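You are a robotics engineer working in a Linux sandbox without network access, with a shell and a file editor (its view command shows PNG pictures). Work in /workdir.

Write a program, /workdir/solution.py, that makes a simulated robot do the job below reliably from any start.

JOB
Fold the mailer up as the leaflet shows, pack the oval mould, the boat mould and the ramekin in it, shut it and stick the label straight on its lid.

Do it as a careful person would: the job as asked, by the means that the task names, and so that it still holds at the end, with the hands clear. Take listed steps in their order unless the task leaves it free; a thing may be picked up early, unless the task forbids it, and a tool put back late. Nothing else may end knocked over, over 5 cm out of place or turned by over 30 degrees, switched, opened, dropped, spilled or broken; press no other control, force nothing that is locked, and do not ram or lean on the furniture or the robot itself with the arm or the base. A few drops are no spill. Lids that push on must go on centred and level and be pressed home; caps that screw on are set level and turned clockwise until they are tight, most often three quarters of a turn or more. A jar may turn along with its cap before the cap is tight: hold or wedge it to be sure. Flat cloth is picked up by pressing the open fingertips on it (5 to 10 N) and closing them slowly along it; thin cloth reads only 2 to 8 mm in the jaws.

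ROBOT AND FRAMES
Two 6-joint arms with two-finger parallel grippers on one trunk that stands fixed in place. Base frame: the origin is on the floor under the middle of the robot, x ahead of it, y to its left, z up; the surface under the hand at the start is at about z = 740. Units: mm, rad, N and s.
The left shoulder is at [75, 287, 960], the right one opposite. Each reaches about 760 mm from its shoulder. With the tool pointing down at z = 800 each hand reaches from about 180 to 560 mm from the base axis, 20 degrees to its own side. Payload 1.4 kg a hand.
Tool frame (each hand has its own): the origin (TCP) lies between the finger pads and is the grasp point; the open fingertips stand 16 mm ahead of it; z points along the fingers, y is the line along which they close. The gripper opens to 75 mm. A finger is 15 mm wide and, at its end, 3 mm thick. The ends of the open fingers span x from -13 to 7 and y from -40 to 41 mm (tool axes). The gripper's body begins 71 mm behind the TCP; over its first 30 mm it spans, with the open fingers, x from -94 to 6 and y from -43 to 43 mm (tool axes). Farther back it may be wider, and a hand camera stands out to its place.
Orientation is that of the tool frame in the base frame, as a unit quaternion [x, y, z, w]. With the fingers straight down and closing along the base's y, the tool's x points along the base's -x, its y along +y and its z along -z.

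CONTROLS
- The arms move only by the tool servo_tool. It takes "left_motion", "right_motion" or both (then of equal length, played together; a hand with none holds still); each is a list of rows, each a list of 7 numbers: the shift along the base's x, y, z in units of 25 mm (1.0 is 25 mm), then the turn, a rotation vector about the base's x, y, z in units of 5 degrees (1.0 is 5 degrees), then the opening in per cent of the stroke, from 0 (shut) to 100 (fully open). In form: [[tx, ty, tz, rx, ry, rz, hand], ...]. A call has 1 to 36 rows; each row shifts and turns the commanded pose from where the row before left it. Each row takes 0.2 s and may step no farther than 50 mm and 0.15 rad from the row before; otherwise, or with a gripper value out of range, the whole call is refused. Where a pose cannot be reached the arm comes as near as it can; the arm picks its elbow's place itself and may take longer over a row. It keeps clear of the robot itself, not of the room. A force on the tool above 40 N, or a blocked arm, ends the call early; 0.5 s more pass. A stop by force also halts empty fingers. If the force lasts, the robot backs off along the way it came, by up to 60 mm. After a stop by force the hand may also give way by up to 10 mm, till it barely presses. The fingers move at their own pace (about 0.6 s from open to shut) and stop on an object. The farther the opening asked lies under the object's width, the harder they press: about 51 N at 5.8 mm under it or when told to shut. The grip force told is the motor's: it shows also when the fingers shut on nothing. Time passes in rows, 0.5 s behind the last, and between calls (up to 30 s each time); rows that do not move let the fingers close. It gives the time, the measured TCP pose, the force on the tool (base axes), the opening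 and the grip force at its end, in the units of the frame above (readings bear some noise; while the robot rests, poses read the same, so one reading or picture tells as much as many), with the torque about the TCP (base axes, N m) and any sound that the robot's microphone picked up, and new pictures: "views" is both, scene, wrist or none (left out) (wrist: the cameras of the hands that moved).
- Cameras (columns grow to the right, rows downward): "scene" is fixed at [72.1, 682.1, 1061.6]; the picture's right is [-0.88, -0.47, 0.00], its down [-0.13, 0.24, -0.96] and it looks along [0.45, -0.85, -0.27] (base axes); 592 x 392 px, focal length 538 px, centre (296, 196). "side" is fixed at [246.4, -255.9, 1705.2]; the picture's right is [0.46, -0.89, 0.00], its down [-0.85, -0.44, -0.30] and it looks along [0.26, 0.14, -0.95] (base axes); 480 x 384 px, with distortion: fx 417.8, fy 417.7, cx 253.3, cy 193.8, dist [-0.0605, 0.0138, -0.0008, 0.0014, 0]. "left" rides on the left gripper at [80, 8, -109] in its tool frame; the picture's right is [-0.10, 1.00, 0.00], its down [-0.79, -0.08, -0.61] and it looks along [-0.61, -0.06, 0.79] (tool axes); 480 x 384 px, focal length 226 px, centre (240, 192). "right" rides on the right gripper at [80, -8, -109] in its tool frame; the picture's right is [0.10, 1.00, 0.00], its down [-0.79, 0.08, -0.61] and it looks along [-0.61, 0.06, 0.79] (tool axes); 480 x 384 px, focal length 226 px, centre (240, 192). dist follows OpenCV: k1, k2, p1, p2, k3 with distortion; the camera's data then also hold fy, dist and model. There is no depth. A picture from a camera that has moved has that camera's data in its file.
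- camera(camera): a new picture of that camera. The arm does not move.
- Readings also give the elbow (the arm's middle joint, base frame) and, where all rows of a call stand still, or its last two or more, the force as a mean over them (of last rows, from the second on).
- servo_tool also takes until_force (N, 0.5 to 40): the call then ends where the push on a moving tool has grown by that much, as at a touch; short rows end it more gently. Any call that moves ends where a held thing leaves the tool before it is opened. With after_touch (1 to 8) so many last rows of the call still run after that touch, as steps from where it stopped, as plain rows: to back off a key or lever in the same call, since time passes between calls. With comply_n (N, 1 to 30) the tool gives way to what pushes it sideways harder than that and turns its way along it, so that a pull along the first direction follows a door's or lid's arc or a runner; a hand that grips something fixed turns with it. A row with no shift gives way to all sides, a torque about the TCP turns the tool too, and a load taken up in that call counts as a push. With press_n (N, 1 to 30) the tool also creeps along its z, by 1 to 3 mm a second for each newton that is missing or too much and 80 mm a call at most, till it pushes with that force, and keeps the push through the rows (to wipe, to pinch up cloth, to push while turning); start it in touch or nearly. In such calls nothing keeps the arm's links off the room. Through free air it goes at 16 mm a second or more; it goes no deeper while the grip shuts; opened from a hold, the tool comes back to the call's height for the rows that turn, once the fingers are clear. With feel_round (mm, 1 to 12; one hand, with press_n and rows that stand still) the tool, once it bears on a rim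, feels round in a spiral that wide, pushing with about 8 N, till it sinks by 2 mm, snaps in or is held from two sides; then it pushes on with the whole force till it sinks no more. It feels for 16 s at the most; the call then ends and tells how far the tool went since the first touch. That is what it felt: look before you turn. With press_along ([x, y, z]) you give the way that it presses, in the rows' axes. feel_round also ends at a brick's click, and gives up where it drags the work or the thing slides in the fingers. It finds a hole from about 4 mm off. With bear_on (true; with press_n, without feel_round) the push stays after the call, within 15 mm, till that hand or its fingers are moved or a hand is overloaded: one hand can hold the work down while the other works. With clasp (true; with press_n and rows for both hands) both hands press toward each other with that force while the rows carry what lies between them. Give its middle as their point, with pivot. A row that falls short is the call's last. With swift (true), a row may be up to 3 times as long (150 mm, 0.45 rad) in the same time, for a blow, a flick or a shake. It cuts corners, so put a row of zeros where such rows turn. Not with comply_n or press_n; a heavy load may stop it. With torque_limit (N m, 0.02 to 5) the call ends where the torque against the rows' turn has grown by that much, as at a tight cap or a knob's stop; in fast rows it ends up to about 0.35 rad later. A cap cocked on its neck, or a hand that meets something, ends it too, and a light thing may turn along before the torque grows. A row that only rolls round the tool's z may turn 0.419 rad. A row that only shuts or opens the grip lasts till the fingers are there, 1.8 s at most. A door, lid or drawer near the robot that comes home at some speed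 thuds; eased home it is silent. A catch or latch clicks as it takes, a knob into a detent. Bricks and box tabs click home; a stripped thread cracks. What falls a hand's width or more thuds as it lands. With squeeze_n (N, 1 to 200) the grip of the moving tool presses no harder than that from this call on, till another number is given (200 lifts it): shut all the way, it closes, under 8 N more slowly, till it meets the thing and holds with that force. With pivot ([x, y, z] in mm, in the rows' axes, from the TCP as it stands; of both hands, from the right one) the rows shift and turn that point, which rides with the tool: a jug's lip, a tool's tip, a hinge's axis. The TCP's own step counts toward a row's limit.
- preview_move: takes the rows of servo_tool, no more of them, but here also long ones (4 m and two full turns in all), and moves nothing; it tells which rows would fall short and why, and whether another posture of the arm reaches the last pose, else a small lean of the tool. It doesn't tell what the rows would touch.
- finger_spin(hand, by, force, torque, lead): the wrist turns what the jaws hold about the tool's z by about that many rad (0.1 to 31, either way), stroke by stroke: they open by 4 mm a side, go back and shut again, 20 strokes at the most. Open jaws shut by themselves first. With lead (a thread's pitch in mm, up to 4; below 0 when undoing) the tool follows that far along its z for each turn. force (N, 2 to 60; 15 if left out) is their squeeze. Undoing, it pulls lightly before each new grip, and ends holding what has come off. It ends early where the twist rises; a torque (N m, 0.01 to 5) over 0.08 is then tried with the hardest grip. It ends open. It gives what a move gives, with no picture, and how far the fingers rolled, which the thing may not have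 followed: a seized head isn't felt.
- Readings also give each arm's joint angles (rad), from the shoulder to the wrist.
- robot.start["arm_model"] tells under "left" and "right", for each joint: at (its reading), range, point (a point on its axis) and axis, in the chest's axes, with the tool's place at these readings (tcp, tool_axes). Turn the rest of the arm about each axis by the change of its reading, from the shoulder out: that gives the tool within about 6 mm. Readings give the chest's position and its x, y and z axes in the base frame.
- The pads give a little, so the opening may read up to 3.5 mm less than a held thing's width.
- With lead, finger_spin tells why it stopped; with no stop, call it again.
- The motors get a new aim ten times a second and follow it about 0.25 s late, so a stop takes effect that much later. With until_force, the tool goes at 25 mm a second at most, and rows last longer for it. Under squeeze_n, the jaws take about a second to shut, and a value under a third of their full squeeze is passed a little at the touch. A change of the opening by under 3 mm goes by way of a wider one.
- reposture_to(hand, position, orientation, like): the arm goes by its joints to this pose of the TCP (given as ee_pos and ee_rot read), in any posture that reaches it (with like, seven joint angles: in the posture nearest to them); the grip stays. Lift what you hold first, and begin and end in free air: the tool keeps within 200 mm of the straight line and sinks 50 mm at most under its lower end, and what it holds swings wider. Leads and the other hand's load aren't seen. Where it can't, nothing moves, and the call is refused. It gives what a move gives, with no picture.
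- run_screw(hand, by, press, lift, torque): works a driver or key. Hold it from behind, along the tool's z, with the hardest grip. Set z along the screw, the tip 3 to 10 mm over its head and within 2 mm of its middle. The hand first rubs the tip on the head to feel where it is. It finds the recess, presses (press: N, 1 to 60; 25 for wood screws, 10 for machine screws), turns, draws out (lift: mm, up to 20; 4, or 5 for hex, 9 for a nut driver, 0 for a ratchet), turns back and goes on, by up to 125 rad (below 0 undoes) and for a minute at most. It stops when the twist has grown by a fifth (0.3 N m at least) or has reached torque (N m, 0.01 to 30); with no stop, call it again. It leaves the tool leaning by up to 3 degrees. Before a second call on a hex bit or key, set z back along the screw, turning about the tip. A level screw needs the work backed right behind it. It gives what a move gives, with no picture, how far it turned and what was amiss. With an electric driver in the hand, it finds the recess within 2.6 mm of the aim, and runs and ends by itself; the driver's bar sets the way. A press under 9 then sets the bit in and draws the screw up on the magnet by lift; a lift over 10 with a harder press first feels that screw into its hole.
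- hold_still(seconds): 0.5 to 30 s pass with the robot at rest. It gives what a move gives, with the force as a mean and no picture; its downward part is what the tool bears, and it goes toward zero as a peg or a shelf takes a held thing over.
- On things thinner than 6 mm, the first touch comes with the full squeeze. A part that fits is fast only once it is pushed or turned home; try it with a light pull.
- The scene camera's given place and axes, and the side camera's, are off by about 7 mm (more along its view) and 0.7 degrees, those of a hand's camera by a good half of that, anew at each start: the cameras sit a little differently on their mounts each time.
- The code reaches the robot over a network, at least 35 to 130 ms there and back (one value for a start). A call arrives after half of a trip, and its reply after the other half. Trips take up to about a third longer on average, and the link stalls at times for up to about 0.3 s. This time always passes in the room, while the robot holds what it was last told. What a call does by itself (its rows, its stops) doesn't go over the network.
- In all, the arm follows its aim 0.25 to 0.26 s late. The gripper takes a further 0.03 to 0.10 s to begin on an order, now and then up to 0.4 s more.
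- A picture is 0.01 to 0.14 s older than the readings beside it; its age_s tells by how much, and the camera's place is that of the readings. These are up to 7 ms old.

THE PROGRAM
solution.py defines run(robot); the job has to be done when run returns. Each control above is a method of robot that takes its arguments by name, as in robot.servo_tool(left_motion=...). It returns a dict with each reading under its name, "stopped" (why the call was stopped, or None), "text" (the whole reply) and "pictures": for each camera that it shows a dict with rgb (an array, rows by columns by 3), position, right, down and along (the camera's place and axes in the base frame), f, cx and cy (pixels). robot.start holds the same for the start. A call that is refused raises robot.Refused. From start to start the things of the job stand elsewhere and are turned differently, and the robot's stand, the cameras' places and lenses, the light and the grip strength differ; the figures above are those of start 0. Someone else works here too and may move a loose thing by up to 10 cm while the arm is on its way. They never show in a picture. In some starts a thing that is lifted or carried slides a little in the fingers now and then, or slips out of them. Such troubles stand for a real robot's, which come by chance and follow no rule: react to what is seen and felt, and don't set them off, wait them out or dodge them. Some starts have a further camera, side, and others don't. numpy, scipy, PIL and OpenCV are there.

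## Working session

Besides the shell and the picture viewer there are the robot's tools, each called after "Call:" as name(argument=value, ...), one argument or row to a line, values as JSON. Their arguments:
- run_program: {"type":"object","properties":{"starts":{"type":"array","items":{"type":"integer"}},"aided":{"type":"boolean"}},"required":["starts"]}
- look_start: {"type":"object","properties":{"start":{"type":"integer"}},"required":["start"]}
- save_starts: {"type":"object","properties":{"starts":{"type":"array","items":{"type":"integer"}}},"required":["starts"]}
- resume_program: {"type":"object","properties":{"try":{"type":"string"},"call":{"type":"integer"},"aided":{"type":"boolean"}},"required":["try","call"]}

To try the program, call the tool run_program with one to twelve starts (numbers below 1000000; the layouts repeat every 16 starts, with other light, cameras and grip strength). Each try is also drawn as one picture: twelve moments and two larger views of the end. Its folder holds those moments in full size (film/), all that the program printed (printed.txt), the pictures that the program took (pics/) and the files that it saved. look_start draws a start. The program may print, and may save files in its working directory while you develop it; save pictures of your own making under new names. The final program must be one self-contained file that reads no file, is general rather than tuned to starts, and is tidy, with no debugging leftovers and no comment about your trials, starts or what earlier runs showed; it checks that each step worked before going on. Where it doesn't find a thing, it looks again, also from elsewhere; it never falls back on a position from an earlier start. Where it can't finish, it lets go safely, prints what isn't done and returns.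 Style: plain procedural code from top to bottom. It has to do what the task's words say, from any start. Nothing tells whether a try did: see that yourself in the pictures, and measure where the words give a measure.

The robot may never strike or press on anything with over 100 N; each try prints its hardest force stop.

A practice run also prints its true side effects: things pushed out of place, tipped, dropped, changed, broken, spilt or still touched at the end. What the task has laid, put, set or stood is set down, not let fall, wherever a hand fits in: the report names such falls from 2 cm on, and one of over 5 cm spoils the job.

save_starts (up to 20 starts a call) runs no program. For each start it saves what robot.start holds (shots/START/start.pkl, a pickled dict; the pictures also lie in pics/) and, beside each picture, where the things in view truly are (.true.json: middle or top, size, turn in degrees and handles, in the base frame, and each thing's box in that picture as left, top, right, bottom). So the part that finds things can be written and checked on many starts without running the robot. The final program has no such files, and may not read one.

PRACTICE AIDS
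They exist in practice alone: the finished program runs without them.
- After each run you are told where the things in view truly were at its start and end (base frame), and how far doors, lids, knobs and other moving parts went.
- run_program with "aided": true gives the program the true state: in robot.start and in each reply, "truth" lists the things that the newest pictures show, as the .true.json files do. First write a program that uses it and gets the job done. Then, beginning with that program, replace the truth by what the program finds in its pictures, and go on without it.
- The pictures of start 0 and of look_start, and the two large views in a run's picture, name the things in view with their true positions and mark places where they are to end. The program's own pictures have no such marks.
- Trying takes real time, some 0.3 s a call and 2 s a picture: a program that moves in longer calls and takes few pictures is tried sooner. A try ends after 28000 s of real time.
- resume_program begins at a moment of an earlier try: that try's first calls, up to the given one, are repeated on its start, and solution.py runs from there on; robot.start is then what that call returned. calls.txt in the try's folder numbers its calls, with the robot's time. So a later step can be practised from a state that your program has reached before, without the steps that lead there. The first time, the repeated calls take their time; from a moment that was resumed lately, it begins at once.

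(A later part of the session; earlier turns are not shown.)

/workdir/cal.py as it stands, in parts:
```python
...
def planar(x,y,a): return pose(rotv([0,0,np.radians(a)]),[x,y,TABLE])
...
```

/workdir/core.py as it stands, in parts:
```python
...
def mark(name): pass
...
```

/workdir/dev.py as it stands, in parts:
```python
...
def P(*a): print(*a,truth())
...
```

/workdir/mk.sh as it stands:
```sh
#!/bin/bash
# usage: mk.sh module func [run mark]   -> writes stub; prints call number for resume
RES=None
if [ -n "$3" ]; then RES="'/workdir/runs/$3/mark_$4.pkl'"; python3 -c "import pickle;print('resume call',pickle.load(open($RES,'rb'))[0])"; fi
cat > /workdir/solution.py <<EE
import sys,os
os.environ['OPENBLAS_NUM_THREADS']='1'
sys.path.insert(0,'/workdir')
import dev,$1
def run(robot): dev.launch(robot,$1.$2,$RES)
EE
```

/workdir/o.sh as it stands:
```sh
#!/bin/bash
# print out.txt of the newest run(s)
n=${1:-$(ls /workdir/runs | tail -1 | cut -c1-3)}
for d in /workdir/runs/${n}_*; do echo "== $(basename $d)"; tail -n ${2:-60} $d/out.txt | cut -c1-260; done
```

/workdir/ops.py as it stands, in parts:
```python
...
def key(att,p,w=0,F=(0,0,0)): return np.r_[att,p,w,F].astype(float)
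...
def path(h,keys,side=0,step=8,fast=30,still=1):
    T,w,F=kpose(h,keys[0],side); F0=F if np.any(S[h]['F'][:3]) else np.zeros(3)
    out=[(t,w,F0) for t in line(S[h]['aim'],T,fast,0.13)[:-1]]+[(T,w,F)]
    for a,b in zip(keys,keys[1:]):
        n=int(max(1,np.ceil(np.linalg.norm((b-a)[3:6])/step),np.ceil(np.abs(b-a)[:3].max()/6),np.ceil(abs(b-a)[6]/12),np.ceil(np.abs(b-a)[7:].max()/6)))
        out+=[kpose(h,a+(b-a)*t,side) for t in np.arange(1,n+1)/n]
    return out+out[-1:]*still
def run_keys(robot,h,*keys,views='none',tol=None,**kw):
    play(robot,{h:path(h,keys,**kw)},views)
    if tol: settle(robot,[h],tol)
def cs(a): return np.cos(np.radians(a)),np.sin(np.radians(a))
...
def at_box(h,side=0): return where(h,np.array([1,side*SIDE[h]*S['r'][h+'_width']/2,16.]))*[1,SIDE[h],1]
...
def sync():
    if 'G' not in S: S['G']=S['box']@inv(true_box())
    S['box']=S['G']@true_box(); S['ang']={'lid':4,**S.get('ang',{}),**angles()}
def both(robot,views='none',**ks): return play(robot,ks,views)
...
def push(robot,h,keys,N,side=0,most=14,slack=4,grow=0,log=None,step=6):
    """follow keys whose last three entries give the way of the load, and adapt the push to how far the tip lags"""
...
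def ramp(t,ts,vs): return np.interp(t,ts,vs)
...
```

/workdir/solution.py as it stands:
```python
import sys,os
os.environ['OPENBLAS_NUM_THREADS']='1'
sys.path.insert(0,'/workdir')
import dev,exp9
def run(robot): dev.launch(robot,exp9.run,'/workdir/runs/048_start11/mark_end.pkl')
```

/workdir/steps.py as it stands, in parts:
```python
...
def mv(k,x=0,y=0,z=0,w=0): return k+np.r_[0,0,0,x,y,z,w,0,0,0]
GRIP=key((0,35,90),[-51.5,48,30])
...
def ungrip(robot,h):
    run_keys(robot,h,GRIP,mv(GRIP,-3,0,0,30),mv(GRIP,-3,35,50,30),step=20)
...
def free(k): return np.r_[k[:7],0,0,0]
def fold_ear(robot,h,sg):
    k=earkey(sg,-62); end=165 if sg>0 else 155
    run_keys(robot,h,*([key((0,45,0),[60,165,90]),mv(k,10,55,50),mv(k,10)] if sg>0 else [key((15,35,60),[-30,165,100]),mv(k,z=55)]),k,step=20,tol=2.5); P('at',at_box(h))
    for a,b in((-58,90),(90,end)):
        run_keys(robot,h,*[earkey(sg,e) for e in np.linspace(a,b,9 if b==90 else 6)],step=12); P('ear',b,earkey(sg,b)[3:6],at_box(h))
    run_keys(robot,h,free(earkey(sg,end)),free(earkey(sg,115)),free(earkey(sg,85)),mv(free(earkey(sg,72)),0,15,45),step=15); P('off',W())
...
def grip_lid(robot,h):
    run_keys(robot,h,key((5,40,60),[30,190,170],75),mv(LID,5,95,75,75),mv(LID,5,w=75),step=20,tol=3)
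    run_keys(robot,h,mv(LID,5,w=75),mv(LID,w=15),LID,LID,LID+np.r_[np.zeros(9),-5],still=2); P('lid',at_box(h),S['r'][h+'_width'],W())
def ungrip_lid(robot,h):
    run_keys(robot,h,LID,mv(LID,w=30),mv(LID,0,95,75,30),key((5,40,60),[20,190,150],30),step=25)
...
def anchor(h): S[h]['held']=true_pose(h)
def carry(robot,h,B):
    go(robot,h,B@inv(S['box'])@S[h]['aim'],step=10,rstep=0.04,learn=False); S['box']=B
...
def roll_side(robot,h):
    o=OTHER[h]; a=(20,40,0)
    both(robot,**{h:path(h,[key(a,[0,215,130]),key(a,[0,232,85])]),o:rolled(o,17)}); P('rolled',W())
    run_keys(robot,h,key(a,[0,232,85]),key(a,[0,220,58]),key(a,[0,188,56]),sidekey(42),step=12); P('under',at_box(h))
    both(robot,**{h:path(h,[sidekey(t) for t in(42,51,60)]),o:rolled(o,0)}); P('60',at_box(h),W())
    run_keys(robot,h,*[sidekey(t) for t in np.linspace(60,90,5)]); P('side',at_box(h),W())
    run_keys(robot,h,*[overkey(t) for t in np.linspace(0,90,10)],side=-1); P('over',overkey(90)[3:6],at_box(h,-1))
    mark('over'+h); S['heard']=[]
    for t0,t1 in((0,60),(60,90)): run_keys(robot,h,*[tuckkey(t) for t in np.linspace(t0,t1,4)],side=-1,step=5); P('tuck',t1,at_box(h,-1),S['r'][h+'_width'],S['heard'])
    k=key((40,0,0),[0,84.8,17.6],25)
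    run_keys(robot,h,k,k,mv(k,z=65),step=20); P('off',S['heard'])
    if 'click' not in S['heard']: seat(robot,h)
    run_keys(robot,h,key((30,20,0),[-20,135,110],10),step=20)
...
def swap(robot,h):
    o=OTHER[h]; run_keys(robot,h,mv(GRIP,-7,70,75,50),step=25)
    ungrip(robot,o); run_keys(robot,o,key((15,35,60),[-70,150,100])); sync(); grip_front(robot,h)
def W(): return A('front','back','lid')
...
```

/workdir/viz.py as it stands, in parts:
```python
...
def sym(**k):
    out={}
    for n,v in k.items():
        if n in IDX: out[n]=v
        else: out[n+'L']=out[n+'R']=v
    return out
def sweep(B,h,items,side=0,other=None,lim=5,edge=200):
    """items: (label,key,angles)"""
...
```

```bash
cd /workdir; cat > lid.py <<'E'
from steps import *
def lidpt(lam,r,d,y):
    """a point r along the lid from its crease and d in front of it, the lid being tipped forward by lam"""
    c,s=cs(lam); return np.array([53-r*s-d*c,y,59.1+r*c-d*s])
def wingkey(w):
    c,s=cs(w); d=32*s-ramp(w,[0,45,90,135],[10,7,3,1.5])*c; y=77+32*c+ramp(w,[0,90,150],[0,6,2])*s
    gap=ramp(w,[50,85,150,175],[0,d+8,d+4,0]) if w<85 else d+ramp(w,[85,150,175],[8,4,-4])
    return key((0,55,90),lidpt(0,53,d,y),max(gap,0),np.array([-c,-s,0])*ramp(w,[-20,0,60,130,170],[0,1,2,2,0]))
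def fold_wing(robot,h):
    k=wingkey(-35)
    run_keys(robot,h,key((5,45,80),[30,190,150]),mv(k,8,60,20),k,side=-1,step=20,tol=3); P('at',at_box(h,-1))
    for a,b in((-35,90),(90,135),(135,175)):
        run_keys(robot,h,*[wingkey(w) for w in np.linspace(a,b,int(b-a)//15+1)],side=-1,step=10); P('wing',b,wingkey(b)[3:7],at_box(h,-1),S['r'][h+'_width'])
    run_keys(robot,h,wingkey(175),side=-1,still=3); P('flat',S['r'][h+'_width'])
def leave_wing(robot,h):
    run_keys(robot,h,*[free(wingkey(w)) for w in(175,150,120,95)],mv(free(wingkey(85)),0,50,25),side=-1,step=15); P('off',W())
HINGE=key((0,62,90),lidpt(0,45,2,62))
def flapkey(f):
    c,s=cs(f); d=36*s-ramp(f,[0,45,90],[8,5,1.5])*c; r=100.9+36*c+1.5*s
    gap=ramp(f,[40,80],[0,d+12]) if f<80 else d+ramp(f,[80,110,175],[12,5,0])
    return key((0,20,90),lidpt(0,r,d,22),gap,np.array([-c,0,-s])*ramp(f,[-20,0,60,120,170],[0,1.5,4,5,0]))
def fold_flap(robot,h,peak):
    o=OTHER[h]
    run_keys(robot,o,mv(HINGE,-3,-12,10,16),mv(HINGE,w=12),HINGE,HINGE+np.r_[np.zeros(9),-3],still=3); P('hinge',at_box(o),S['r'][o+'_width'])
    ungrip(robot,h); k=flapkey(-30)
    run_keys(robot,h,key((0,25,90),[-20,130,190]),mv(k,-10,90,45),mv(k,5,0,35),k,side=-1,step=25,tol=3); P('at',at_box(h,-1),W())
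    for a,b in((-30,60),(60,100),(100,peak)):
        run_keys(robot,h,*[flapkey(f) for f in np.linspace(a,b,int(b-a)//15+1)],side=-1,step=10); P('flap',b,flapkey(b)[3:7],at_box(h,-1),S['r'][h+'_width'],at_box(o))
    run_keys(robot,h,*[free(flapkey(f)) for f in np.linspace(peak,70,5)],mv(free(flapkey(70)),20,0,25),side=-1,step=15); P('off',W())
    run_keys(robot,o,HINGE,mv(HINGE,-10,0,5,30),mv(HINGE,-18,25,12,48),mv(HINGE,-18,85,35,48),step=15); P('let go',W())
def closekey(lam,N=2.5):
    c,s=cs(lam); return key((0,30,90),lidpt(lam,72,-ramp(lam,[0,30,70],[7,4,2]),25),0,np.array([-c,0,-s])*N*ramp(lam,[-10,20],[0,1]))
REST=key((55,20,90),[-41,22,56])
def tuckflap(lam,f):
    c,s=cs(lam+f); return key((35,25,90),lidpt(lam,100.9,0,25)+[-34*s+5*c,0,34*c+5*s],0,(2,0,0))
def shut(robot,h):
    o=OTHER[h]
    both(robot,**{h:path(h,[mv(closekey(-15),0,0,60),closekey(-15)],step=15),o:path(o,[key((30,35,90),[-70,120,110]),mv(REST,-10,0,25),REST,REST+np.r_[np.zeros(9),-5]],step=15)}); P('rest',at_box(o),at_box(h))
    for a,b in((-15,20),(20,32),(32,45)):
        run_keys(robot,h,*[closekey(t) for t in np.linspace(a,b,4)]); P('close',b,closekey(b)[3:6],at_box(h))
    run_keys(robot,o,REST,mv(REST,-45,0,8),tuckflap(55,55),step=15)
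    run_keys(robot,h,closekey(45),closekey(55)); P('55',at_box(h))
    run_keys(robot,o,*[tuckflap(55,f) for f in np.linspace(55,116,6)]); P('pushed',at_box(o))
    both(robot,**{h:path(h,[closekey(t) for t in(55,61,67)],step=99),o:path(o,[tuckflap(t,116) for t in(55,61,67)],step=99)}); P('in',at_box(o),at_box(h))
    run_keys(robot,o,free(tuckflap(67,116)),mv(free(tuckflap(67,116)),-25,0,10),key((25,30,90),[-90,110,110]),step=15); P('away')
    S['heard']=[]
    run_keys(robot,h,closekey(67),closekey(78,4),closekey(90,6),closekey(92,10),still=3); P('shut',at_box(h),S['heard'])
    run_keys(robot,h,free(closekey(90)),mv(free(closekey(90)),0,0,30),mv(free(closekey(90)),0,90,80),step=15,still=5); P('done',W())
def lid(robot):
    robot.camera(camera='side'); sync()
    fold_wing(robot,L); leave_wing(robot,L); swap(robot,L); sync(); fold_wing(robot,R); mark('wings')
    fold_flap(robot,L,140); mark('flap'); robot.camera(camera='side'); sync(); shut(robot,L); robot.camera(camera='side'); robot.camera(camera='scene'); P(W())
def t(robot):
    robot.camera(camera='side'); sync()
    anchor(L); roll_side(robot,R); mark('sideR')
    swap(robot,R); sync(); fold_ear(robot,L,-1); sync(); anchor(R); roll_side(robot,L); mark('sideL'); lid(robot)
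E
cat > t1.py <<'E'
from lid import *
import viz
B=planar(400,-10,0); S['box']=B
base=viz.sym(front=90,back=88,lid=2,fear=90,bear=90,outer=90,top=94,inner=85)
viz.sweep(B,L,[(w,wingkey(w),{**base,'wingL':max(min(w,172),0)}) for w in(-35,0,45,70,90,120,150,175)],side=-1,other=GRIP,lim=6)
b2={**base,'wingL':90,'wingR':165}
viz.sweep(B,R,[(f,HINGE,{**b2,'flap':f}) for f in(0,90,140)],other=flapkey(90),lim=9)
viz.sweep(B,L,[(f,flapkey(f),{**b2,'flap':max(f,0)}) for f in(-30,0,45,80,110,140)],side=-1,other=HINGE,lim=6)
b3={**base,'wingL':90,'wingR':90,'flap':75}
viz.sweep(B,L,[(f,closekey(f),{**b3,'lid':max(f,0)+2}) for f in(-15,0,20,45,60,90)],other=REST,lim=6)
viz.sweep(B,R,[(f,REST,{**b3,'lid':f+2}) for f in(0,35,45)],other=closekey(45),lim=9)
viz.sweep(B,R,[((l,f),tuckflap(l,f),{**b3,'lid':l+2,'flap':max(f,75)}) for l,f in((55,55),(55,80),(55,116),(67,116))],other=closekey(60),lim=9)
E
python3 t1.py
```

```text
-35:   LR 
0: f-/wingL=1  LR 
45: f-/wingL=0 f+/wingL=1  LR 
70: f-/wingL=0  LR 
90: f-/wingL=1 f+/lid=5  LR 
120: f-/wingL=0 f+/lid=4 f+/wingL=4 f+/flap=4  LR 
150: f-/wingL=-1 f+/lid=2 f+/wingL=2 f+/flap=2  LR 
175: f+/lid=-6 f+/flap=-6 f+/wingL=-6 f-/wingL=-2 f-/flap=1 f-/lid=3  LR 
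0: f-/lid=-4 f-/wingR=-4 f+/wingR=-4 f+/lid=0 f-/flap=7 f+/flap=7  LR 
90: f-/lid=-4 f-/wingR=-4 f+/wingR=-4 f+/lid=0 f+/flap=7 f-/flap=7  LR 
140: f-/lid=-4 f-/wingR=-4 f+/wingR=-4 f+/lid=0 f+/flap=3 f-/flap=6  LR 
-30: UNREACH 7 q=[ 33.  61.  18.  88.  73. -56.]   LR 
0: f-/flap=0 f+/flap=6  LR 
45: f-/flap=-2 f+/flap=2  LR 
80: f-/flap=-2  LR 
110: f-/flap=-1 f+/flap=2 f+/lid=3  LR 
140: f-/flap=-1 f+/lid=0 f+/flap=1  LR 
-15:   LR 
0: f-/lid=-7 f-/flap=-6 f+/lid=5  LR 
20: f-/lid=-1 f+/lid=1 f-/flap=3  LR 
45: f-/lid=-2 f+/lid=-0  LR 
60: f-/lid=-3 f+/lid=-1  LR 
90: f-/lid=-2 f+/lid=-2  LR 
0: f+/front=-3 f-/front=1 j4/stand=-2 LR 
35: f+/front=-3 f-/front=1 j4/stand=-2 LR 
45: f+/front=-3 f-/front=1 j4/stand=-2 LR 
(55, 55):   LR body/body=21
(55, 80): f-/flap=0 f+/flap=1  LR body/body=19
(55, 116): f-/flap=1 f+/flap=2  LR body/body=5
(67, 116): f-/flap=0 f+/flap=2 f+/front=4 f-/front=7  LR body/body=14
```

```bash
cd /workdir; python3 - <<'E'
s=open('lid.py').read()
a=s.index('def flapkey'); b=s.index('def t(robot)')
s=s[:a]+'''def flapkey(f):
    c,s=cs(f); d=39*s-ramp(f,[0,45,90],[7,5,0])*c+ramp(f,[90,125],[0,1]); r=100.9+39*c+2*s
    gap=ramp(f,[40,80],[0,d+14]) if f<80 else d+ramp(f,[80,105,125],[14,8,1.5])
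    return key((ramp(f,[-20,30],[6,0]),20,90),lidpt(0,r,d,22),gap,np.array([-c,0,-s])*ramp(f,[-20,0,60,120],[0,1.5,4,5]))
def jaws(front,rear,F=(0,0,0)):
    """key that puts the two fingertips at these points"""
    d=rear-front; return key((np.degrees(np.arctan2(d[2],d[0])),20,90),front,np.linalg.norm(d),F)
def roofkey(lam):
    c,s=cs(lam); n=ramp(lam,[0,20],[0,2])
    return jaws(lidpt(lam,80,33,22),lidpt(lam,ramp(lam,[35,68],[80,63]),-1.5,22),(5*s-n*c,0,-5*c-n*s))
def fold_flap(robot,h):
    o=OTHER[h]
    run_keys(robot,o,mv(HINGE,-3,-12,10,16),mv(HINGE,w=12),HINGE,HINGE+np.r_[np.zeros(9),-3],still=3); P('hinge',at_box(o),S['r'][o+'_width'])
    ungrip(robot,h); k=flapkey(-22)
    run_keys(robot,h,key((5,30,90),[-20,150,170]),mv(k,0,100,0),k,side=-1,step=25,tol=3); P('at',at_box(h,-1),W())
    for a,b in((-22,60),(60,100),(100,125)):
        run_keys(robot,h,*[flapkey(f) for f in np.linspace(a,b,int(b-a)//12+1)],side=-1,step=10); P('flap',b,flapkey(b)[3:7],at_box(h,-1),S['r'][h+'_width'],at_box(o))
    run_keys(robot,o,HINGE,mv(HINGE,-10,0,0,25),mv(HINGE,-18,25,5,45),mv(HINGE,-18,85,30,45),step=15); P('let go',W())
def shut(robot,h):
    for a,b in((0,20),(20,35),(35,55),(55,68)):
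        run_keys(robot,h,*[roofkey(t) for t in np.linspace(a,b,4)],side=-1); P('close',b,roofkey(b)[:7],at_box(h,-1),at_box(h,1))
    def wide(lam,N):
        c,s=cs(lam); return key((10,20,90),lidpt(lam,63,-1.5,22),68,(-N*c,0,-N*s))
    k=roofkey(68); k[3:6]=wide(68,0)[3:6]; k[7:]=wide(68,3)[7:]
    run_keys(robot,h,k,wide(68,3),side=1); P('wide',at_box(h,1)); S['heard']=[]
    run_keys(robot,h,wide(68,3),wide(78,5),wide(90,8),wide(92,10),side=1,still=3); P('shut',at_box(h,1),S['heard'])
    run_keys(robot,h,free(wide(90,0)),mv(free(wide(90,0)),0,0,30),mv(free(wide(90,0)),0,90,80),side=1,step=15,still=5); P('done',W())
def lid(robot):
    robot.camera(camera='side'); sync()
    fold_wing(robot,L); leave_wing(robot,L); swap(robot,L); sync(); fold_wing(robot,R); mark('wings')
    fold_flap(robot,L); mark('flap'); shut(robot,L); robot.camera(camera='side'); robot.camera(camera='scene'); P(W())
'''+s[b:]
open('lid.py','w').write(s)
E
cat > t1.py <<'E'
from lid import *
import viz
B=planar(400,-10,0); S['box']=B
base=viz.sym(front=90,back=88,lid=2,fear=90,bear=90,outer=90,top=94,inner=85)
b2={**base,'wingL':90,'wingR':165}
viz.sweep(B,L,[(f,flapkey(f),{**b2,'flap':max(f,0)}) for f in(-22,0,45,80,110,125)]+[('in',mv(flapkey(-22),0,100),b2)],side=-1,other=HINGE,lim=6)
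b3={**base,'wingL':90,'wingR':90,'flap':125}
viz.sweep(B,L,[(f,roofkey(f),{**b3,'lid':max(f,0)+2}) for f in(0,20,35,55,68)],side=-1,lim=6)
E
python3 t1.py; ./mk.sh lid t 047_start11 ears
```

```text
-22:   LR 
0: f-/flap=-1 f+/flap=4  LR 
45: f-/flap=-2 f+/flap=3  LR 
80: f-/flap=-2  LR 
110: f-/flap=-1 f+/flap=3 f+/lid=4  LR 
125: f-/flap=-1 f+/lid=-1 f+/flap=0  LR 
in:   LR 
0: f-/flap=-1 f+/lid=-1 f+/flap=0 
20: f-/flap=-1 f+/lid=-0 f+/flap=0 
35: f-/flap=-0 f+/lid=-0 f+/flap=0 
55: f+/lid=-1 f-/flap=-0 
68: f+/lid=-1 f-/flap=0 f-/front=6 
resume call 106
```

Call:
resume_program(
  try="047_start11",
  call=106,
  aided=true,
)

```text
start 11: the program ran to its end; ended at 395 s after 72 calls; force stops 0; side effects: sb box on the floor; picture: runs/050_start11/film.png
truly, at the start (base frame, mm): mailer middle [427.0, -25.0, 741.0], turned -90.0 degrees; oval mould middle [450.0, -374.0, 749.0], turned -26.0 degrees; mailer inside top [431.0, -25.0, 743.0], turned -90.0 degrees; boat mould middle [470.0, 304.0, 748.0], turned 167.0 degrees; ramekin middle [577.0, 300.0, 751.0], turned 129.0 degrees; label middle [524.0, -355.0, 815.0], turned -90.0 degrees; mailer right front ear middle [348.0, -132.0, 741.0], turned to -0.0 degrees (shut 90.0, open 0.0); mailer left front ear middle [348.0, 83.0, 741.0], turned to -0.0 degrees (shut 90.0, open 0.0); mailer right wall top middle [427.0, -174.0, 741.0], turned to -0.0 degrees (shut 90.0, open 0.0); mailer right outer wall middle [427.0, -142.0, 741.0], turned to -0.0 degrees (shut 90.0, open 0.0); mailer right inner wall middle [427.0, -206.0, 741.0], turned to -0.0 degrees (shut 90.0, open 0.0); mailer left wall top middle [427.0, 125.0, 741.0], turned to -0.0 degrees (shut 90.0, open 0.0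); mailer left outer wall middle [427.0, 93.0, 741.0], turned to -0.0 degrees (shut 90.0, open 0.0); mailer left inner wall middle [427.0, 157.0, 741.0], turned to -0.0 degrees (shut 90.0, open 0.0); mailer front wall middle [347.0, -24.0, 741.0], turned to -0.0 degrees (shut 90.0, open 0.0); mailer right back ear middle [506.0, -132.0, 741.0], turned to 0.0 degrees (shut 90.0, open 0.0)
truly, at the end (base frame, mm): mailer middle [355.0, -38.0, 55.0], turned -62.0 degrees; oval mould middle [450.0, -374.0, 749.0], turned -26.0 degrees; mailer inside top [356.0, -38.0, 51.0], turned -62.0 degrees; boat mould middle [470.0, 304.0, 748.0], turned 167.0 degrees; ramekin middle [577.0, 300.0, 751.0], turned 129.0 degrees; label middle [524.0, -355.0, 815.0], turned -90.0 degrees; label feeder middle [569.0, -355.0, 777.0], turned -90.0 degrees; plain silver cup middle [418.0, 400.0, 753.0], turned -128.0 degrees; fluted gold cup middle [494.0, 400.0, 753.0], turned -128.0 degrees; leaflet middle [849.0, -15.0, 873.0], turned -90.0 degrees; plain silver cup middle [418.0, 475.0, 753.0], turned -141.0 degrees; fluted gold cup middle [494.0, 475.0, 753.0], turned -141.0 degrees
truly, parts that move: mailer right front ear turns from 90 (shut) to 0 (open) degrees: -0 at the start, -0 to 89.5 on the way, 87.3 at the end; mailer left front ear turns from 90 (shut) to 0 (open) degrees: -0 at the start, -41.8 to 164 on the way, 89.5 at the end; mailer right wall top turns from 90 (shut) to 0 (open) degrees: -0 at the start, -0 to 98.5 on the way, 53.9 at the end; mailer right outer wall turns from 90 (shut) to 0 (open) degrees: -0 at the start, -0 to 89.8 on the way, 50.5 at the end; mailer right inner wall turns from 90 (shut) to 0 (open) degrees: -0 at the start, -0 to 108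 on the way, 63.3 at the end; mailer left wall top turns from 90 (shut) to 0 (open) degrees: -0 at the start, -0 to 99.1 on the way, 87.1 at the end; mailer left outer wall turns from 90 (shut) to 0 (open) degrees: -0 at the start, -0 to 90.2 on the way, 89.5 at the end; mailer left inner wall turns from 90 (shut) to 0 (open) degrees: -0 at the start, -0 to 108.4 on the way, 92.2 at the end
```

```bash
cd /workdir; ./o.sh "" 45
```

```text
== 050_start11
129 off front=90.4 back~88.4 lid~? Lfear=86 @[406.0, -5.0, 742.0] 1 t0
130 rolled front=90.4 back=88.4 lid~?  @[405.0, -10.0, 768.0] 1 t17
131 under [ -4.3 173.6  67. ] Linner=3 Louter=5 @[405.0, -10.0, 768.0] 1 t17
132 60 [ -5.  145.3  89.7] front=90.5 back~88.4 lid~? Linner=7 Louter=52 Ltop=8 @[404.0, -2.0, 744.0] 2 t1
133 side [ -6.1  93.5 103.2] front=90.5 back~88.4 lid~? Louter=83 @[403.0, -6.0, 742.0] 1 t0
134 over [-8.  39.  61.1] [-6.5 36.5 58.9] Lfear=89 Linner=12 Louter=88 Ltop=89 @[404.0, -6.0, 742.0] 1 t0
134 MARK overleft
135 tuck 60 [ 1.7 54.  27.4] 32.8 [] Linner=46 Louter=90 Ltop=99 @[404.0, -6.0, 742.0] 1 t0
136 STOP stopped in row 8 (left hand): the held thing left the tool; the comman
137 tuck 90 [ 7.6 76.3 25.5] 9.4 [] Linner=105 Ltop=75 @[407.0, -7.0, 741.0] 1 t0
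138 off [] Linner=100 Ltop=79 @[404.0, -2.0, 742.0] 2 t1
139 seat [ 0.4 68.7 48.3] ['click'] Linner=93 Ltop=86 @[404.0, -2.0, 741.0] 2 t0
140 off ['click']  @[404.0, -2.0, 742.0] 2 t0
141 MARK sideL
143 at [ 79.4 101.1 110.8]  @[404.0, -1.0, 742.0] 2 t0
144 wing 90 [ 21.   83.  112.1  39.7] [ 34.4  85.8 115.1] 39.4 Lwing=11 lid=10 @[402.0, 0.0, 743.0] 3 t1
145 wing 135 [ 29.3  56.5 112.1  28.6] [ 45.6  59.4 119.8] 28.4 Lwing=6 @[402.0, 0.0, 742.0] 3 t0
146 wing 175 [ 48.7  45.3 112.1   0.3] [ 59.2  46.6 116.4] 0.1 Lwing=2 lid=4 @[402.0, 0.0, 742.0] 3 t0
147 flat 0.1 Lwing=4 lid=7 @[402.0, 0.0, 742.0] 3 t0
148 off front=91.3 back=91.3 lid~7.3 Lwing=6 back=91 @[395.0, 7.0, 743.0] 5 t1
156 grip [-56.2  50.2  28. ] 2.2 Lwing=24 Rfear=87 Rinner=63 Rtop=54 @[392.0, -21.0, 742.0] 13 t0
156 unreachable right [ 522. -185.  882.] 9.0 [ 0.   1.1  0.8  1.5  0.6 -1.9]
158 at [ 79.3 102.7 112.6] Rbear=89 @[392.0, -22.0, 742.0] 13 t0
159 wing 90 [ 21.   83.  112.1  39.7] [ 32.9  85.8 113.6] 39.7 Rwing=10 lid=11 @[389.0, -23.0, 742.0] 12 t0
160 wing 135 [ 29.3  56.5 112.1  28.6] [ 46.9  63.7 118.9] 28.1 Rwing=7 lid=8 @[390.0, -22.0, 742.0] 12 t0
161 wing 175 [ 48.7  45.3 112.1   0.3] [ 56.2  47.8 119.5] 0.1 Rwing=2 lid=5 @[391.0, -21.0, 742.0] 13 t0
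162 flat 0.1 Rwing=4 lid=8 @[391.0, -21.0, 741.0] 13 t0
162 MARK wings
163 hinge [50.9 64.2 98.1] 0.1 Rwing=10 @[390.0, -22.0, 741.0] 12 t0
165 at [ 72.7  21.8 197.9] front~91.3 back=91.3 lid=0.9 Router=51 Rwing=0 lid=1 @[382.0, -19.0, 741.0] 4 t0
166 flap 60 [ 20.9  22.  181.2  23.1] [  2.3  28.6 167.1] 23.0 [49.4 65.2 95.7] lid=3 @[370.0, -21.0, 745.0] 6 t10
167 flap 100 [ 14.3  22.  155.2  47.9] [  9.8  25.5 144.7] 47.9 [49.3 65.2 95.3]  @[362.0, -23.0, 743.0] 4 t9
168 flap 125 [ 20.1  22.  139.3  34.4] [ 27.5  22.9 129.6] 33.9 [49.3 65.5 95.1]  @[362.0, -23.0, 743.0] 4 t7
169 let go front~91.3 back=91.3 lid=2.1  @[362.0, -23.0, 743.0] 4 t6
169 MARK flap
170 close 20 [ 20.   20.   90.   -5.4  22.  123.   34.5] [-16.8  38.8  98.1] [ 15.6  37.9 107.6]  @[182.0, -23.0, 127.0] 7 t21
171 close 35 [ 35.   20.   90.  -19.9  22.  105.7  34.5] [-29.3  41.8  81.9] [-0.7 40.5 99.8]  @[355.0, -38.0, 55.0] 28 t92
172 close 55 [ 38.4  20.   90.  -31.5  22.   78.   36. ] [-29.3  38.3  65.3] [-0.6 37.7 87.2]  @[355.0, -38.0, 55.0] 28 t92
173 close 68 [ 41.8  20.   90.  -33.5  22.   58.5  38.5] [-26.9  36.8  51.7] [ 2.  36.7 77.7]  @[355.0, -38.0, 55.0] 28 t92
174 wide [-17.6  32.8  71.3]  @[355.0, -38.0, 55.0] 28 t92
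175 shut [-34.1  55.1  23.7] []  @[355.0, -38.0, 55.0] 28 t92
176 done front~91.3 back~91.3 lid~2.1  @[355.0, -38.0, 55.0] 28 t92
178 front~91.3 back~91.3 lid~2.1  @[355.0, -38.0, 55.0] 28 t92
178 MARK end
178 END real 230 cpu 4 sim None
```

```bash
cd /workdir; head -12 runs/050*/out.txt | cut -c1-200; ls runs/050*/ runs/050*/film; ls runs/050*/pics | head -3; sed -n '30,50p' runs/050*/calls.txt | cut -c1-150
```

```text
108 rolled front=90.5 back=89.0 lid~? Lbear=90 Lfear=-42 Louter=13 Ltop=2 back=89 front=90 @[400.0, 3.0, 771.0] 1 t17
109 under [  0.9 173.9  69.8] Rfear=86 Rinner=3 Router=6 Rtop=4 @[400.0, 5.0, 771.0] 2 t17
110 60 [ -2.9 145.8  92.1] front=91.7 back~89.0 lid~? Louter=1 Rbear=90 Rinner=7 Router=52 Rtop=8 @[401.0, -2.0, 744.0] 1 t1
111 side [ -8.8  95.8 102.2] front=91.1 back~89.0 lid~? Rfear=89 Router=82 @[400.0, 1.0, 742.0] 1 t0
112 over [-8.  39.  61.1] [-7.  36.2 61.9] Rinner=12 Router=90 Rtop=86 @[400.0, 1.0, 742.0] 1 t0
112 MARK overright
113 tuck 60 [ 3.  54.3 26.9] 33.0 [] Rinner=49 Rtop=98 @[401.0, 1.0, 742.0] 2 t0
114 tuck 90 [ 7.7 75.5 23.7] 10.4 [] Rinner=108 Rtop=70 @[403.0, 2.0, 741.0] 2 t0
115 off []  @[403.0, 0.0, 742.0] 2 t0
116 seat [ 3.7 65.  52.4] []  @[403.0, 1.0, 742.0] 2 t0
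117 off []  @[403.0, 1.0, 742.0] 2 t0
118 MARK sideR
runs/050_start11/:
calls.txt
film
film.png
log.pkl
mark_end.pkl
mark_flap.pkl
mark_overleft.pkl
mark_overright.pkl
mark_sideL.pkl
mark_sideR.pkl
mark_wings.pkl
out.txt
pics
printed.txt
solution.py

runs/050_start11/film:
00_222s.png
01_235s.png
02_248s.png
03_262s.png
04_275s.png
05_292s.png
06_326s.png
07_343s.png
08_362s.png
09_384s.png
10_395s.png
11_395s.png
142_side.json
142_side.png
183_side.json
30 51.6 s servo_tool
31 55.3 s servo_tool
32 60.1 s servo_tool
33 60.2 s camera
34 64.3 s servo_tool
35 65.0 s servo_tool
36 65.8 s servo_tool
37 68.4 s servo_tool
38 69.6 s servo_tool
39 71.2 s servo_tool
40 72.8 s servo_tool
41 74.0 s servo_tool
42 75.8 s servo_tool
43 77.0 s servo_tool
44 78.0 s servo_tool
45 79.0 s servo_tool
46 80.0 s servo_tool
47 81.0 s servo_tool
48 82.0 s servo_tool
49 82.9 s servo_tool
50 89.5 s servo_tool
```

View /workdir/runs/050_start11/film.png

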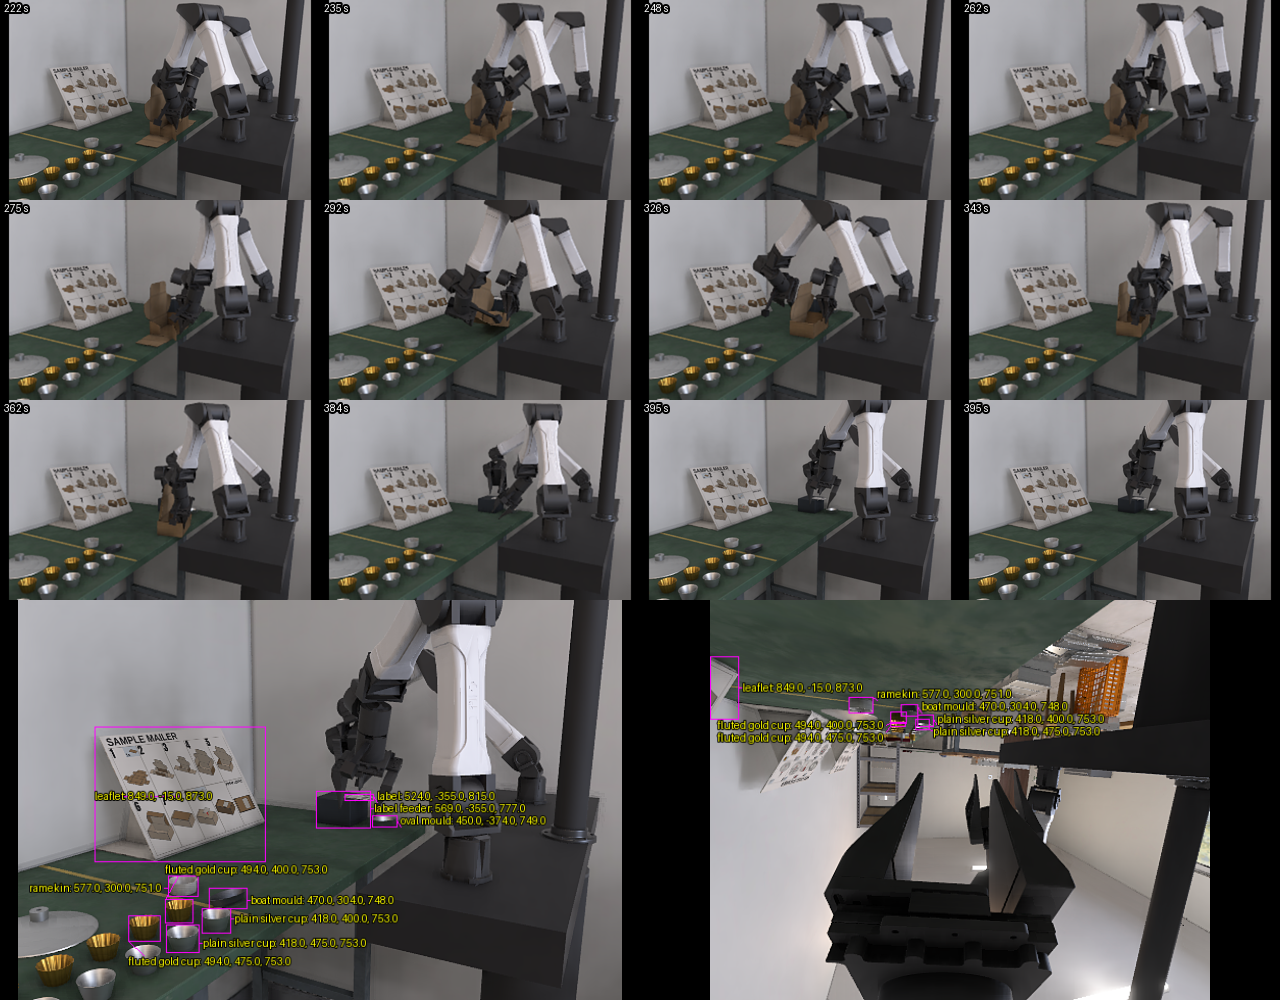

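```bash
cd /workdir; python3 - <<'E'
s=open('steps.py').read()
s=s.replace('''    k=key((40,0,0),[0,84.8,17.6],25)
''','''    for w in(8.2,6.5):
        if 'click' not in S['heard']: run_keys(robot,h,key((40,0,0),[0,84.8,19],w,(0,0,-3)),still=2); P('pinch',at_box(h),S['r'][h+'_width'],S['heard'])
    k=key((40,0,0),[0,84.8,17.6],25)
''')
open('steps.py','w').write(s)
s=open('lid.py').read()
s=s.replace("d=32*s-ramp(w,[0,45,90,135],[10,7,3,1.5])*c; y=77+32*c+","r=ramp(w,[60,135],[38,32]); d=r*s-ramp(w,[0,45,90,135],[8,6,3,1.5])*c; y=77+r*c+").replace("[0,1,2,2,0]","[0,2.5,3,3,0]")
s=s.replace("for a,b in((-35,90),(90,135),(135,175)):","for a,b in((-35,45),(45,90),(90,135),(135,175)):")
s=s.replace("k=wingkey(-35)","k=wingkey(-28)").replace("(-35,45)","(-28,45)").replace("mv(k,8,60,20)","mv(k,0,45,25)")
s=s.replace('''    o=OTHER[h]
    run_keys(robot,o,mv(HINGE,-3,-12,10,16),mv(HINGE,w=12),HINGE,HINGE+np.r_[np.zeros(9),-3],still=3); P('hinge',at_box(o),S['r'][o+'_width'])
    ungrip(robot,h); k=flapkey(-22)
    run_keys(robot,h,key((5,30,90),[-20,150,170]),mv(k,0,100,0),k,side=-1,step=25,tol=3); P('at',at_box(h,-1),W())''','''    o=OTHER[h]; k=flapkey(-22)
    run_keys(robot,h,mv(k,-15,110,0),mv(k,0,90,0),k,side=-1,step=25,tol=3); P('at',at_box(h,-1),W())''')
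s=s.replace("def flapkey","""def hold_wing(robot,o):
    run_keys(robot,o,mv(HINGE,-3,-14,8,16),mv(HINGE,w=14),HINGE,HINGE+np.r_[np.zeros(9),-4],still=3); P('hinge',at_box(o),S['r'][o+'_width'])
def flapkey""")
a=s.index('def lid(robot)'); b=s.index('def t(robot)')
s=s[:a]+'''def lid(robot):
    robot.camera(camera='side'); sync(); carry(robot,R,planar(412,0,0)); ungrip(robot,R); sync(); grip_lid(robot,R); sync()
    fold_wing(robot,L); hold_wing(robot,L); ungrip_lid(robot,R); sync(); fold_wing(robot,R); mark('wings'); leave_wing(robot,R); sync()
    fold_flap(robot,R); mark('flap'); shut(robot,R); robot.camera(camera='side'); robot.camera(camera='scene'); P(W())
'''+s[b:]
open('lid.py','w').write(s)
E
./mk.sh lid t 047_start11 ears
```

```text
resume call 106
```

Call:
resume_program(
  try="047_start11",
  call=106,
  aided=true,
)

```text
start 11: the program ran to its end; ended at 410 s after 83 calls; force stops 0; side effects: sb box on the floor; picture: runs/051_start11/film.png
truly, at the start (base frame, mm): mailer middle [427.0, -25.0, 741.0], turned -90.0 degrees; oval mould middle [450.0, -374.0, 749.0], turned -26.0 degrees; mailer inside top [431.0, -25.0, 743.0], turned -90.0 degrees; boat mould middle [470.0, 304.0, 748.0], turned 167.0 degrees; ramekin middle [577.0, 300.0, 751.0], turned 129.0 degrees; label middle [524.0, -355.0, 815.0], turned -90.0 degrees; mailer right front ear middle [348.0, -132.0, 741.0], turned to -0.0 degrees (shut 90.0, open 0.0); mailer left front ear middle [348.0, 83.0, 741.0], turned to -0.0 degrees (shut 90.0, open 0.0); mailer right wall top middle [427.0, -174.0, 741.0], turned to -0.0 degrees (shut 90.0, open 0.0); mailer right outer wall middle [427.0, -142.0, 741.0], turned to -0.0 degrees (shut 90.0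, open 0.0); mailer right inner wall middle [427.0, -206.0, 741.0], turned to -0.0 degrees (shut 90.0, open 0.0); mailer left wall top middle [427.0, 125.0, 741.0], turned to -0.0 degrees (shut 90.0, open 0.0); mailer left outer wall middle [427.0, 93.0, 741.0], turned to -0.0 degrees (shut 90.0, open 0.0); mailer left inner wall middle [427.0, 157.0, 741.0], turned to -0.0 degrees (shut 90.0, open 0.0); mailer front wall middle [347.0, -24.0, 741.0], turned to -0.0 degrees (shut 90.0, open 0.0); mailer right back ear middle [506.0, -132.0, 741.0], turned to 0.0 degrees (shut 90.0, open 0.0)
truly, at the end (base frame, mm): mailer middle [306.0, -247.0, 53.0], turned -140.0 degrees; oval mould middle [450.0, -374.0, 749.0], turned -26.0 degrees; boat mould middle [470.0, 304.0, 748.0], turned 167.0 degrees; ramekin middle [577.0, 300.0, 751.0], turned 129.0 degrees; label middle [524.0, -355.0, 815.0], turned -90.0 degrees; plain silver cup middle [418.0, 400.0, 753.0], turned -128.0 degrees; fluted gold cup middle [494.0, 400.0, 753.0], turned -128.0 degrees; plain silver cup middle [418.0, 475.0, 753.0], turned -141.0 degrees; fluted gold cup middle [494.0, 475.0, 753.0], turned -141.0 degrees; label feeder middle [569.0, -355.0, 777.0], turned -90.0 degrees; plain silver cup middle [418.0, 550.0, 753.0], turned -154.0 degrees; fluted gold cup middle [494.0, 550.0, 753.0], turned -154.0 degrees; cone drip cover middle [640.0, 545.0, 759.0], turned 180.0 degrees
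truly, parts that move: mailer right front ear turns from 90 (shut) to 0 (open) degrees: -0 at the start, -0 to 89.6 on the way, 89.4 at the end; mailer left front ear turns from 90 (shut) to 0 (open) degrees: -0 at the start, -41.8 to 163.6 on the way, 89.4 at the end; mailer right wall top turns from 90 (shut) to 0 (open) degrees: -0 at the start, -0 to 98.8 on the way, 89 at the end; mailer right outer wall turns from 90 (shut) to 0 (open) degrees: -0 at the start, -0 to 90.1 on the way, 89.5 at the end; mailer right inner wall turns from 90 (shut) to 0 (open) degrees: -0 at the start, -0 to 105.7 on the way, 90.3 at the end; mailer left wall top turns from 90 (shut) to 0 (open) degrees: -0 at the start, -0 to 99.2 on the way, 91 at the end; mailer left outer wall turns from 90 (shut) to 0 (open) degrees: -0 at the start, -0 to 90.4 on the way, 89.5 at the end; mailer left inner wall turns from 90 (shut) to 0 (open) degrees: -0 at the start, -0 to 107.8 on the way, 88.3 at the end
```

```bash
cd /workdir; ./o.sh "" 80 | grep -v -E "^[0-9]+ (rolled|under|60|side|ear|MARK over)"
```

```text
== 051_start11
112 over [-8.  39.  61.1] [-7.3 37.9 60.9] Rinner=12 Router=88 Rtop=88 @[400.0, 0.0, 742.0] 1 t0
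113 tuck 60 [ 1.9 55.8 26.3] 33.1 [] Rinner=49 Router=90 Rtop=99 @[401.0, -1.0, 742.0] 1 t0
114 STOP stopped in row 8 (right hand): the held thing left the tool; the comma
115 tuck 90 [ 8.2 76.  24.5] 9.6 [] Rinner=103 Rtop=77 @[405.0, 2.0, 741.0] 2 t0
116 pinch [ 6.7 81.4 23.5] 8.7 []  @[404.0, 2.0, 741.0] 2 t0
117 pinch [ 6.7 81.4 23.5] 8.7 []  @[404.0, 2.0, 741.0] 2 t0
118 off [] Rinner=101 @[403.0, 0.0, 742.0] 2 t0
119 seat [ 2.1 63.9 50.5] ['click'] Rinner=90 Rtop=89 @[402.0, 0.0, 742.0] 2 t0
120 off ['click']  @[401.0, 0.0, 742.0] 2 t0
121 MARK sideR
128 grip [-51.7  46.5  30.7] 2.3 back=87 @[401.0, -1.0, 742.0] 2 t0
131 at [-90.   89.6  26.4]  @[401.0, -1.0, 742.0] 2 t0
134 off front=90.3 back~87.3 lid~? Lfear=86 @[406.0, -5.0, 742.0] 1 t0
139 over [-8.  39.  61.1] [-6.4 37.9 62.2] Lfear=89 Linner=12 Louter=89 Ltop=84 @[404.0, -5.0, 742.0] 1 t0
140 tuck 60 [ 1.5 54.6 27.6] 33.2 [] Linner=46 Louter=90 Ltop=99 @[404.0, -5.0, 742.0] 1 t0
141 STOP stopped in row 8 (left hand): the held thing left the tool; the comman
142 tuck 90 [ 6.7 74.8 26. ] 9.4 [] Linner=107 Ltop=73 @[408.0, -7.0, 741.0] 0 t0
143 pinch [ 5.5 81.3 24.2] 9.1 []  @[408.0, -7.0, 741.0] 1 t0
144 pinch [ 4.8 80.9 24.6] 9.1 []  @[407.0, -7.0, 741.0] 1 t0
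145 off [] Linner=101 Ltop=78 @[407.0, -5.0, 742.0] 1 t0
146 seat [ 0.7 65.6 49.3] ['click'] Linner=88 Ltop=91 @[406.0, -5.0, 741.0] 1 t0
147 off ['click']  @[406.0, -5.0, 742.0] 1 t0
148 MARK sideL
153 lid [ 55.4  46.4 130.1] 1.8 front~89.8 back~87.3 lid=4.7 lid=5 @[407.0, 6.0, 741.0] 3 t0
156 at [ 78.7 109.7 111.1]  @[407.0, 6.0, 741.0] 3 t0
157 wing 45 [ 30.4 106.  112.1   0. ] [ 30.7 107.6 108.9] 0.0 Lwing=37 @[406.0, 6.0, 741.0] 4 t0
158 wing 90 [ 17.4  83.  112.1  43.3] [ 10.3  81.5 113. ] 43.7 Lwing=90 @[405.0, 6.0, 741.0] 4 t0
159 wing 135 [ 29.3  56.5 112.1  28.6] [ 31.6  58.3 114. ] 28.3 Lwing=144 @[406.0, 6.0, 741.0] 3 t0
160 wing 175 [ 48.7  45.3 112.1   0.3] [ 47.9  50.  114. ] 5.6 Lwing=172 @[409.0, 5.0, 741.0] 3 t0
161 flat 5.6  @[410.0, 3.0, 741.0] 3 t0
162 hinge [ 50.2  57.7 109.7] 4.9 back=89 lid=3 @[407.0, 7.0, 741.0] 3 t0
165 at [ 79.3 111.  113.2]  @[408.0, 7.0, 742.0] 4 t0
166 wing 45 [ 30.4 106.  112.1   0. ] [ 31.9 108.2 109.8] 0.1 Rwing=29 @[405.0, 8.0, 742.0] 2 t0
167 wing 90 [ 17.4  83.  112.1  43.3] [  8.7  80.  110.1] 43.2 Rwing=90 lid=1 @[406.0, 9.0, 742.0] 4 t0
168 wing 135 [ 29.3  56.5 112.1  28.6] [ 29.6  58.  111.7] 29.3 Rwing=133 @[408.0, 10.0, 742.0] 5 t0
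169 wing 175 [ 48.7  45.3 112.1   0.3] [ 47.8  53.8 110.9] 4.5 Rwing=172 @[407.0, 12.0, 742.0] 4 t1
170 flat 4.5  @[407.0, 13.0, 743.0] 4 t1
170 MARK wings
171 off front~89.8 back=89.0 lid=1.4 Rwing=96 @[408.0, 12.0, 742.0] 4 t1
176 at [ 71.9  21.1 195.3] front~89.8 back=89.0 lid=1.2  @[408.0, 12.0, 742.0] 5 t0
177 flap 60 [ 20.9  22.  181.2  23.1] [ 36.1  19.8 188.9] 23.0 [ 48.9  56.9 109.4] flap=19 @[405.0, 13.0, 741.0] 2 t0
178 flap 100 [ 14.3  22.  155.2  47.9] [ 44.4  15.9 165.3] 47.9 [ 48.   56.2 109.3] flap=23 @[404.0, 13.0, 741.0] 2 t0
179 flap 125 [ 20.1  22.  139.3  34.4] [ 51.7  14.5 153.3] 34.3 [ 48.2  56.1 109.4] flap=25 @[404.0, 13.0, 742.0] 2 t0
180 let go front~89.8 back=89.6 lid=3.1 Lwing=104 flap=11 lid=3 @[397.0, 9.0, 742.0] -5 t0
180 MARK flap
181 close 20 [ 20.   20.   90.   -5.4  22.  123.   34.5] [-22.   32.2 104.5] [ 11.3  31.7 114.1] flap=9 lid=-1 @[209.0, -85.0, 363.0] -29 t26
182 close 35 [ 35.   20.   90.  -19.9  22.  105.7  34.5] [-31.7  32.2  89.2] [ -2.3  31.4 107.5]  @[306.0, -247.0, 53.0] -50 t90
183 close 55 [ 38.4  20.   90.  -31.5  22.   78.   36. ] [-33.7  31.1  64.4] [-5.3 30.9 86. ]  @[306.0, -247.0, 53.0] -50 t90
184 close 68 [ 41.8  20.   90.  -33.5  22.   58.5  38.5] [-29.   28.9  52.7] [-0.5 28.9 78.6]  @[306.0, -247.0, 53.0] -50 t90
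185 wide [-25.7  29.7  63.8]  @[306.0, -247.0, 53.0] -50 t90
186 shut [-44.   43.2  21.9] []  @[306.0, -247.0, 53.0] -50 t90
187 done front~89.8 back~89.6 lid~-1.0  @[306.0, -247.0, 53.0] -50 t90
189 front~89.8 back~89.6 lid~-1.0  @[306.0, -247.0, 53.0] -50 t90
189 MARK end
189 END real 329 cpu 4 sim None
```

```bash
cd /workdir; python3 - <<'E'
s=open('lid.py').read()
s=s.replace("np.array([-c,0,-s])*ramp(f,[-20,0,60,120],[0,1.5,4,5]))","(-c,0,-s))")
s=s.replace("o=OTHER[h]; k=flapkey(-22)","o=OTHER[h]; k=free(flapkey(-22))")
a=s.index("    for a,b in((-22,60)"); b=s.index("    run_keys(robot,o,HINGE,mv(HINGE,-10")
s=s[:a]+'''    run_keys(robot,h,k,free(flapkey(0)),side=-1)
    S['N']=push(robot,h,[flapkey(f) for f in(0,20,40,60,80,100,115,125)],4,side=-1,most=10,slack=4,log='flap'); P(at_box(o))
'''+s[b:]
s=s.replace("def lid(robot):","""def t2(robot):
    robot.camera(camera='side'); leave_wing(robot,R); sync()
    fold_flap(robot,R); mark('flap'); shut(robot,R); robot.camera(camera='side'); robot.camera(camera='scene'); P(W())
def lid(robot):""")
open('lid.py','w').write(s)
E
./mk.sh lid t2 051_start11 wings
```

```text
resume call 170
```

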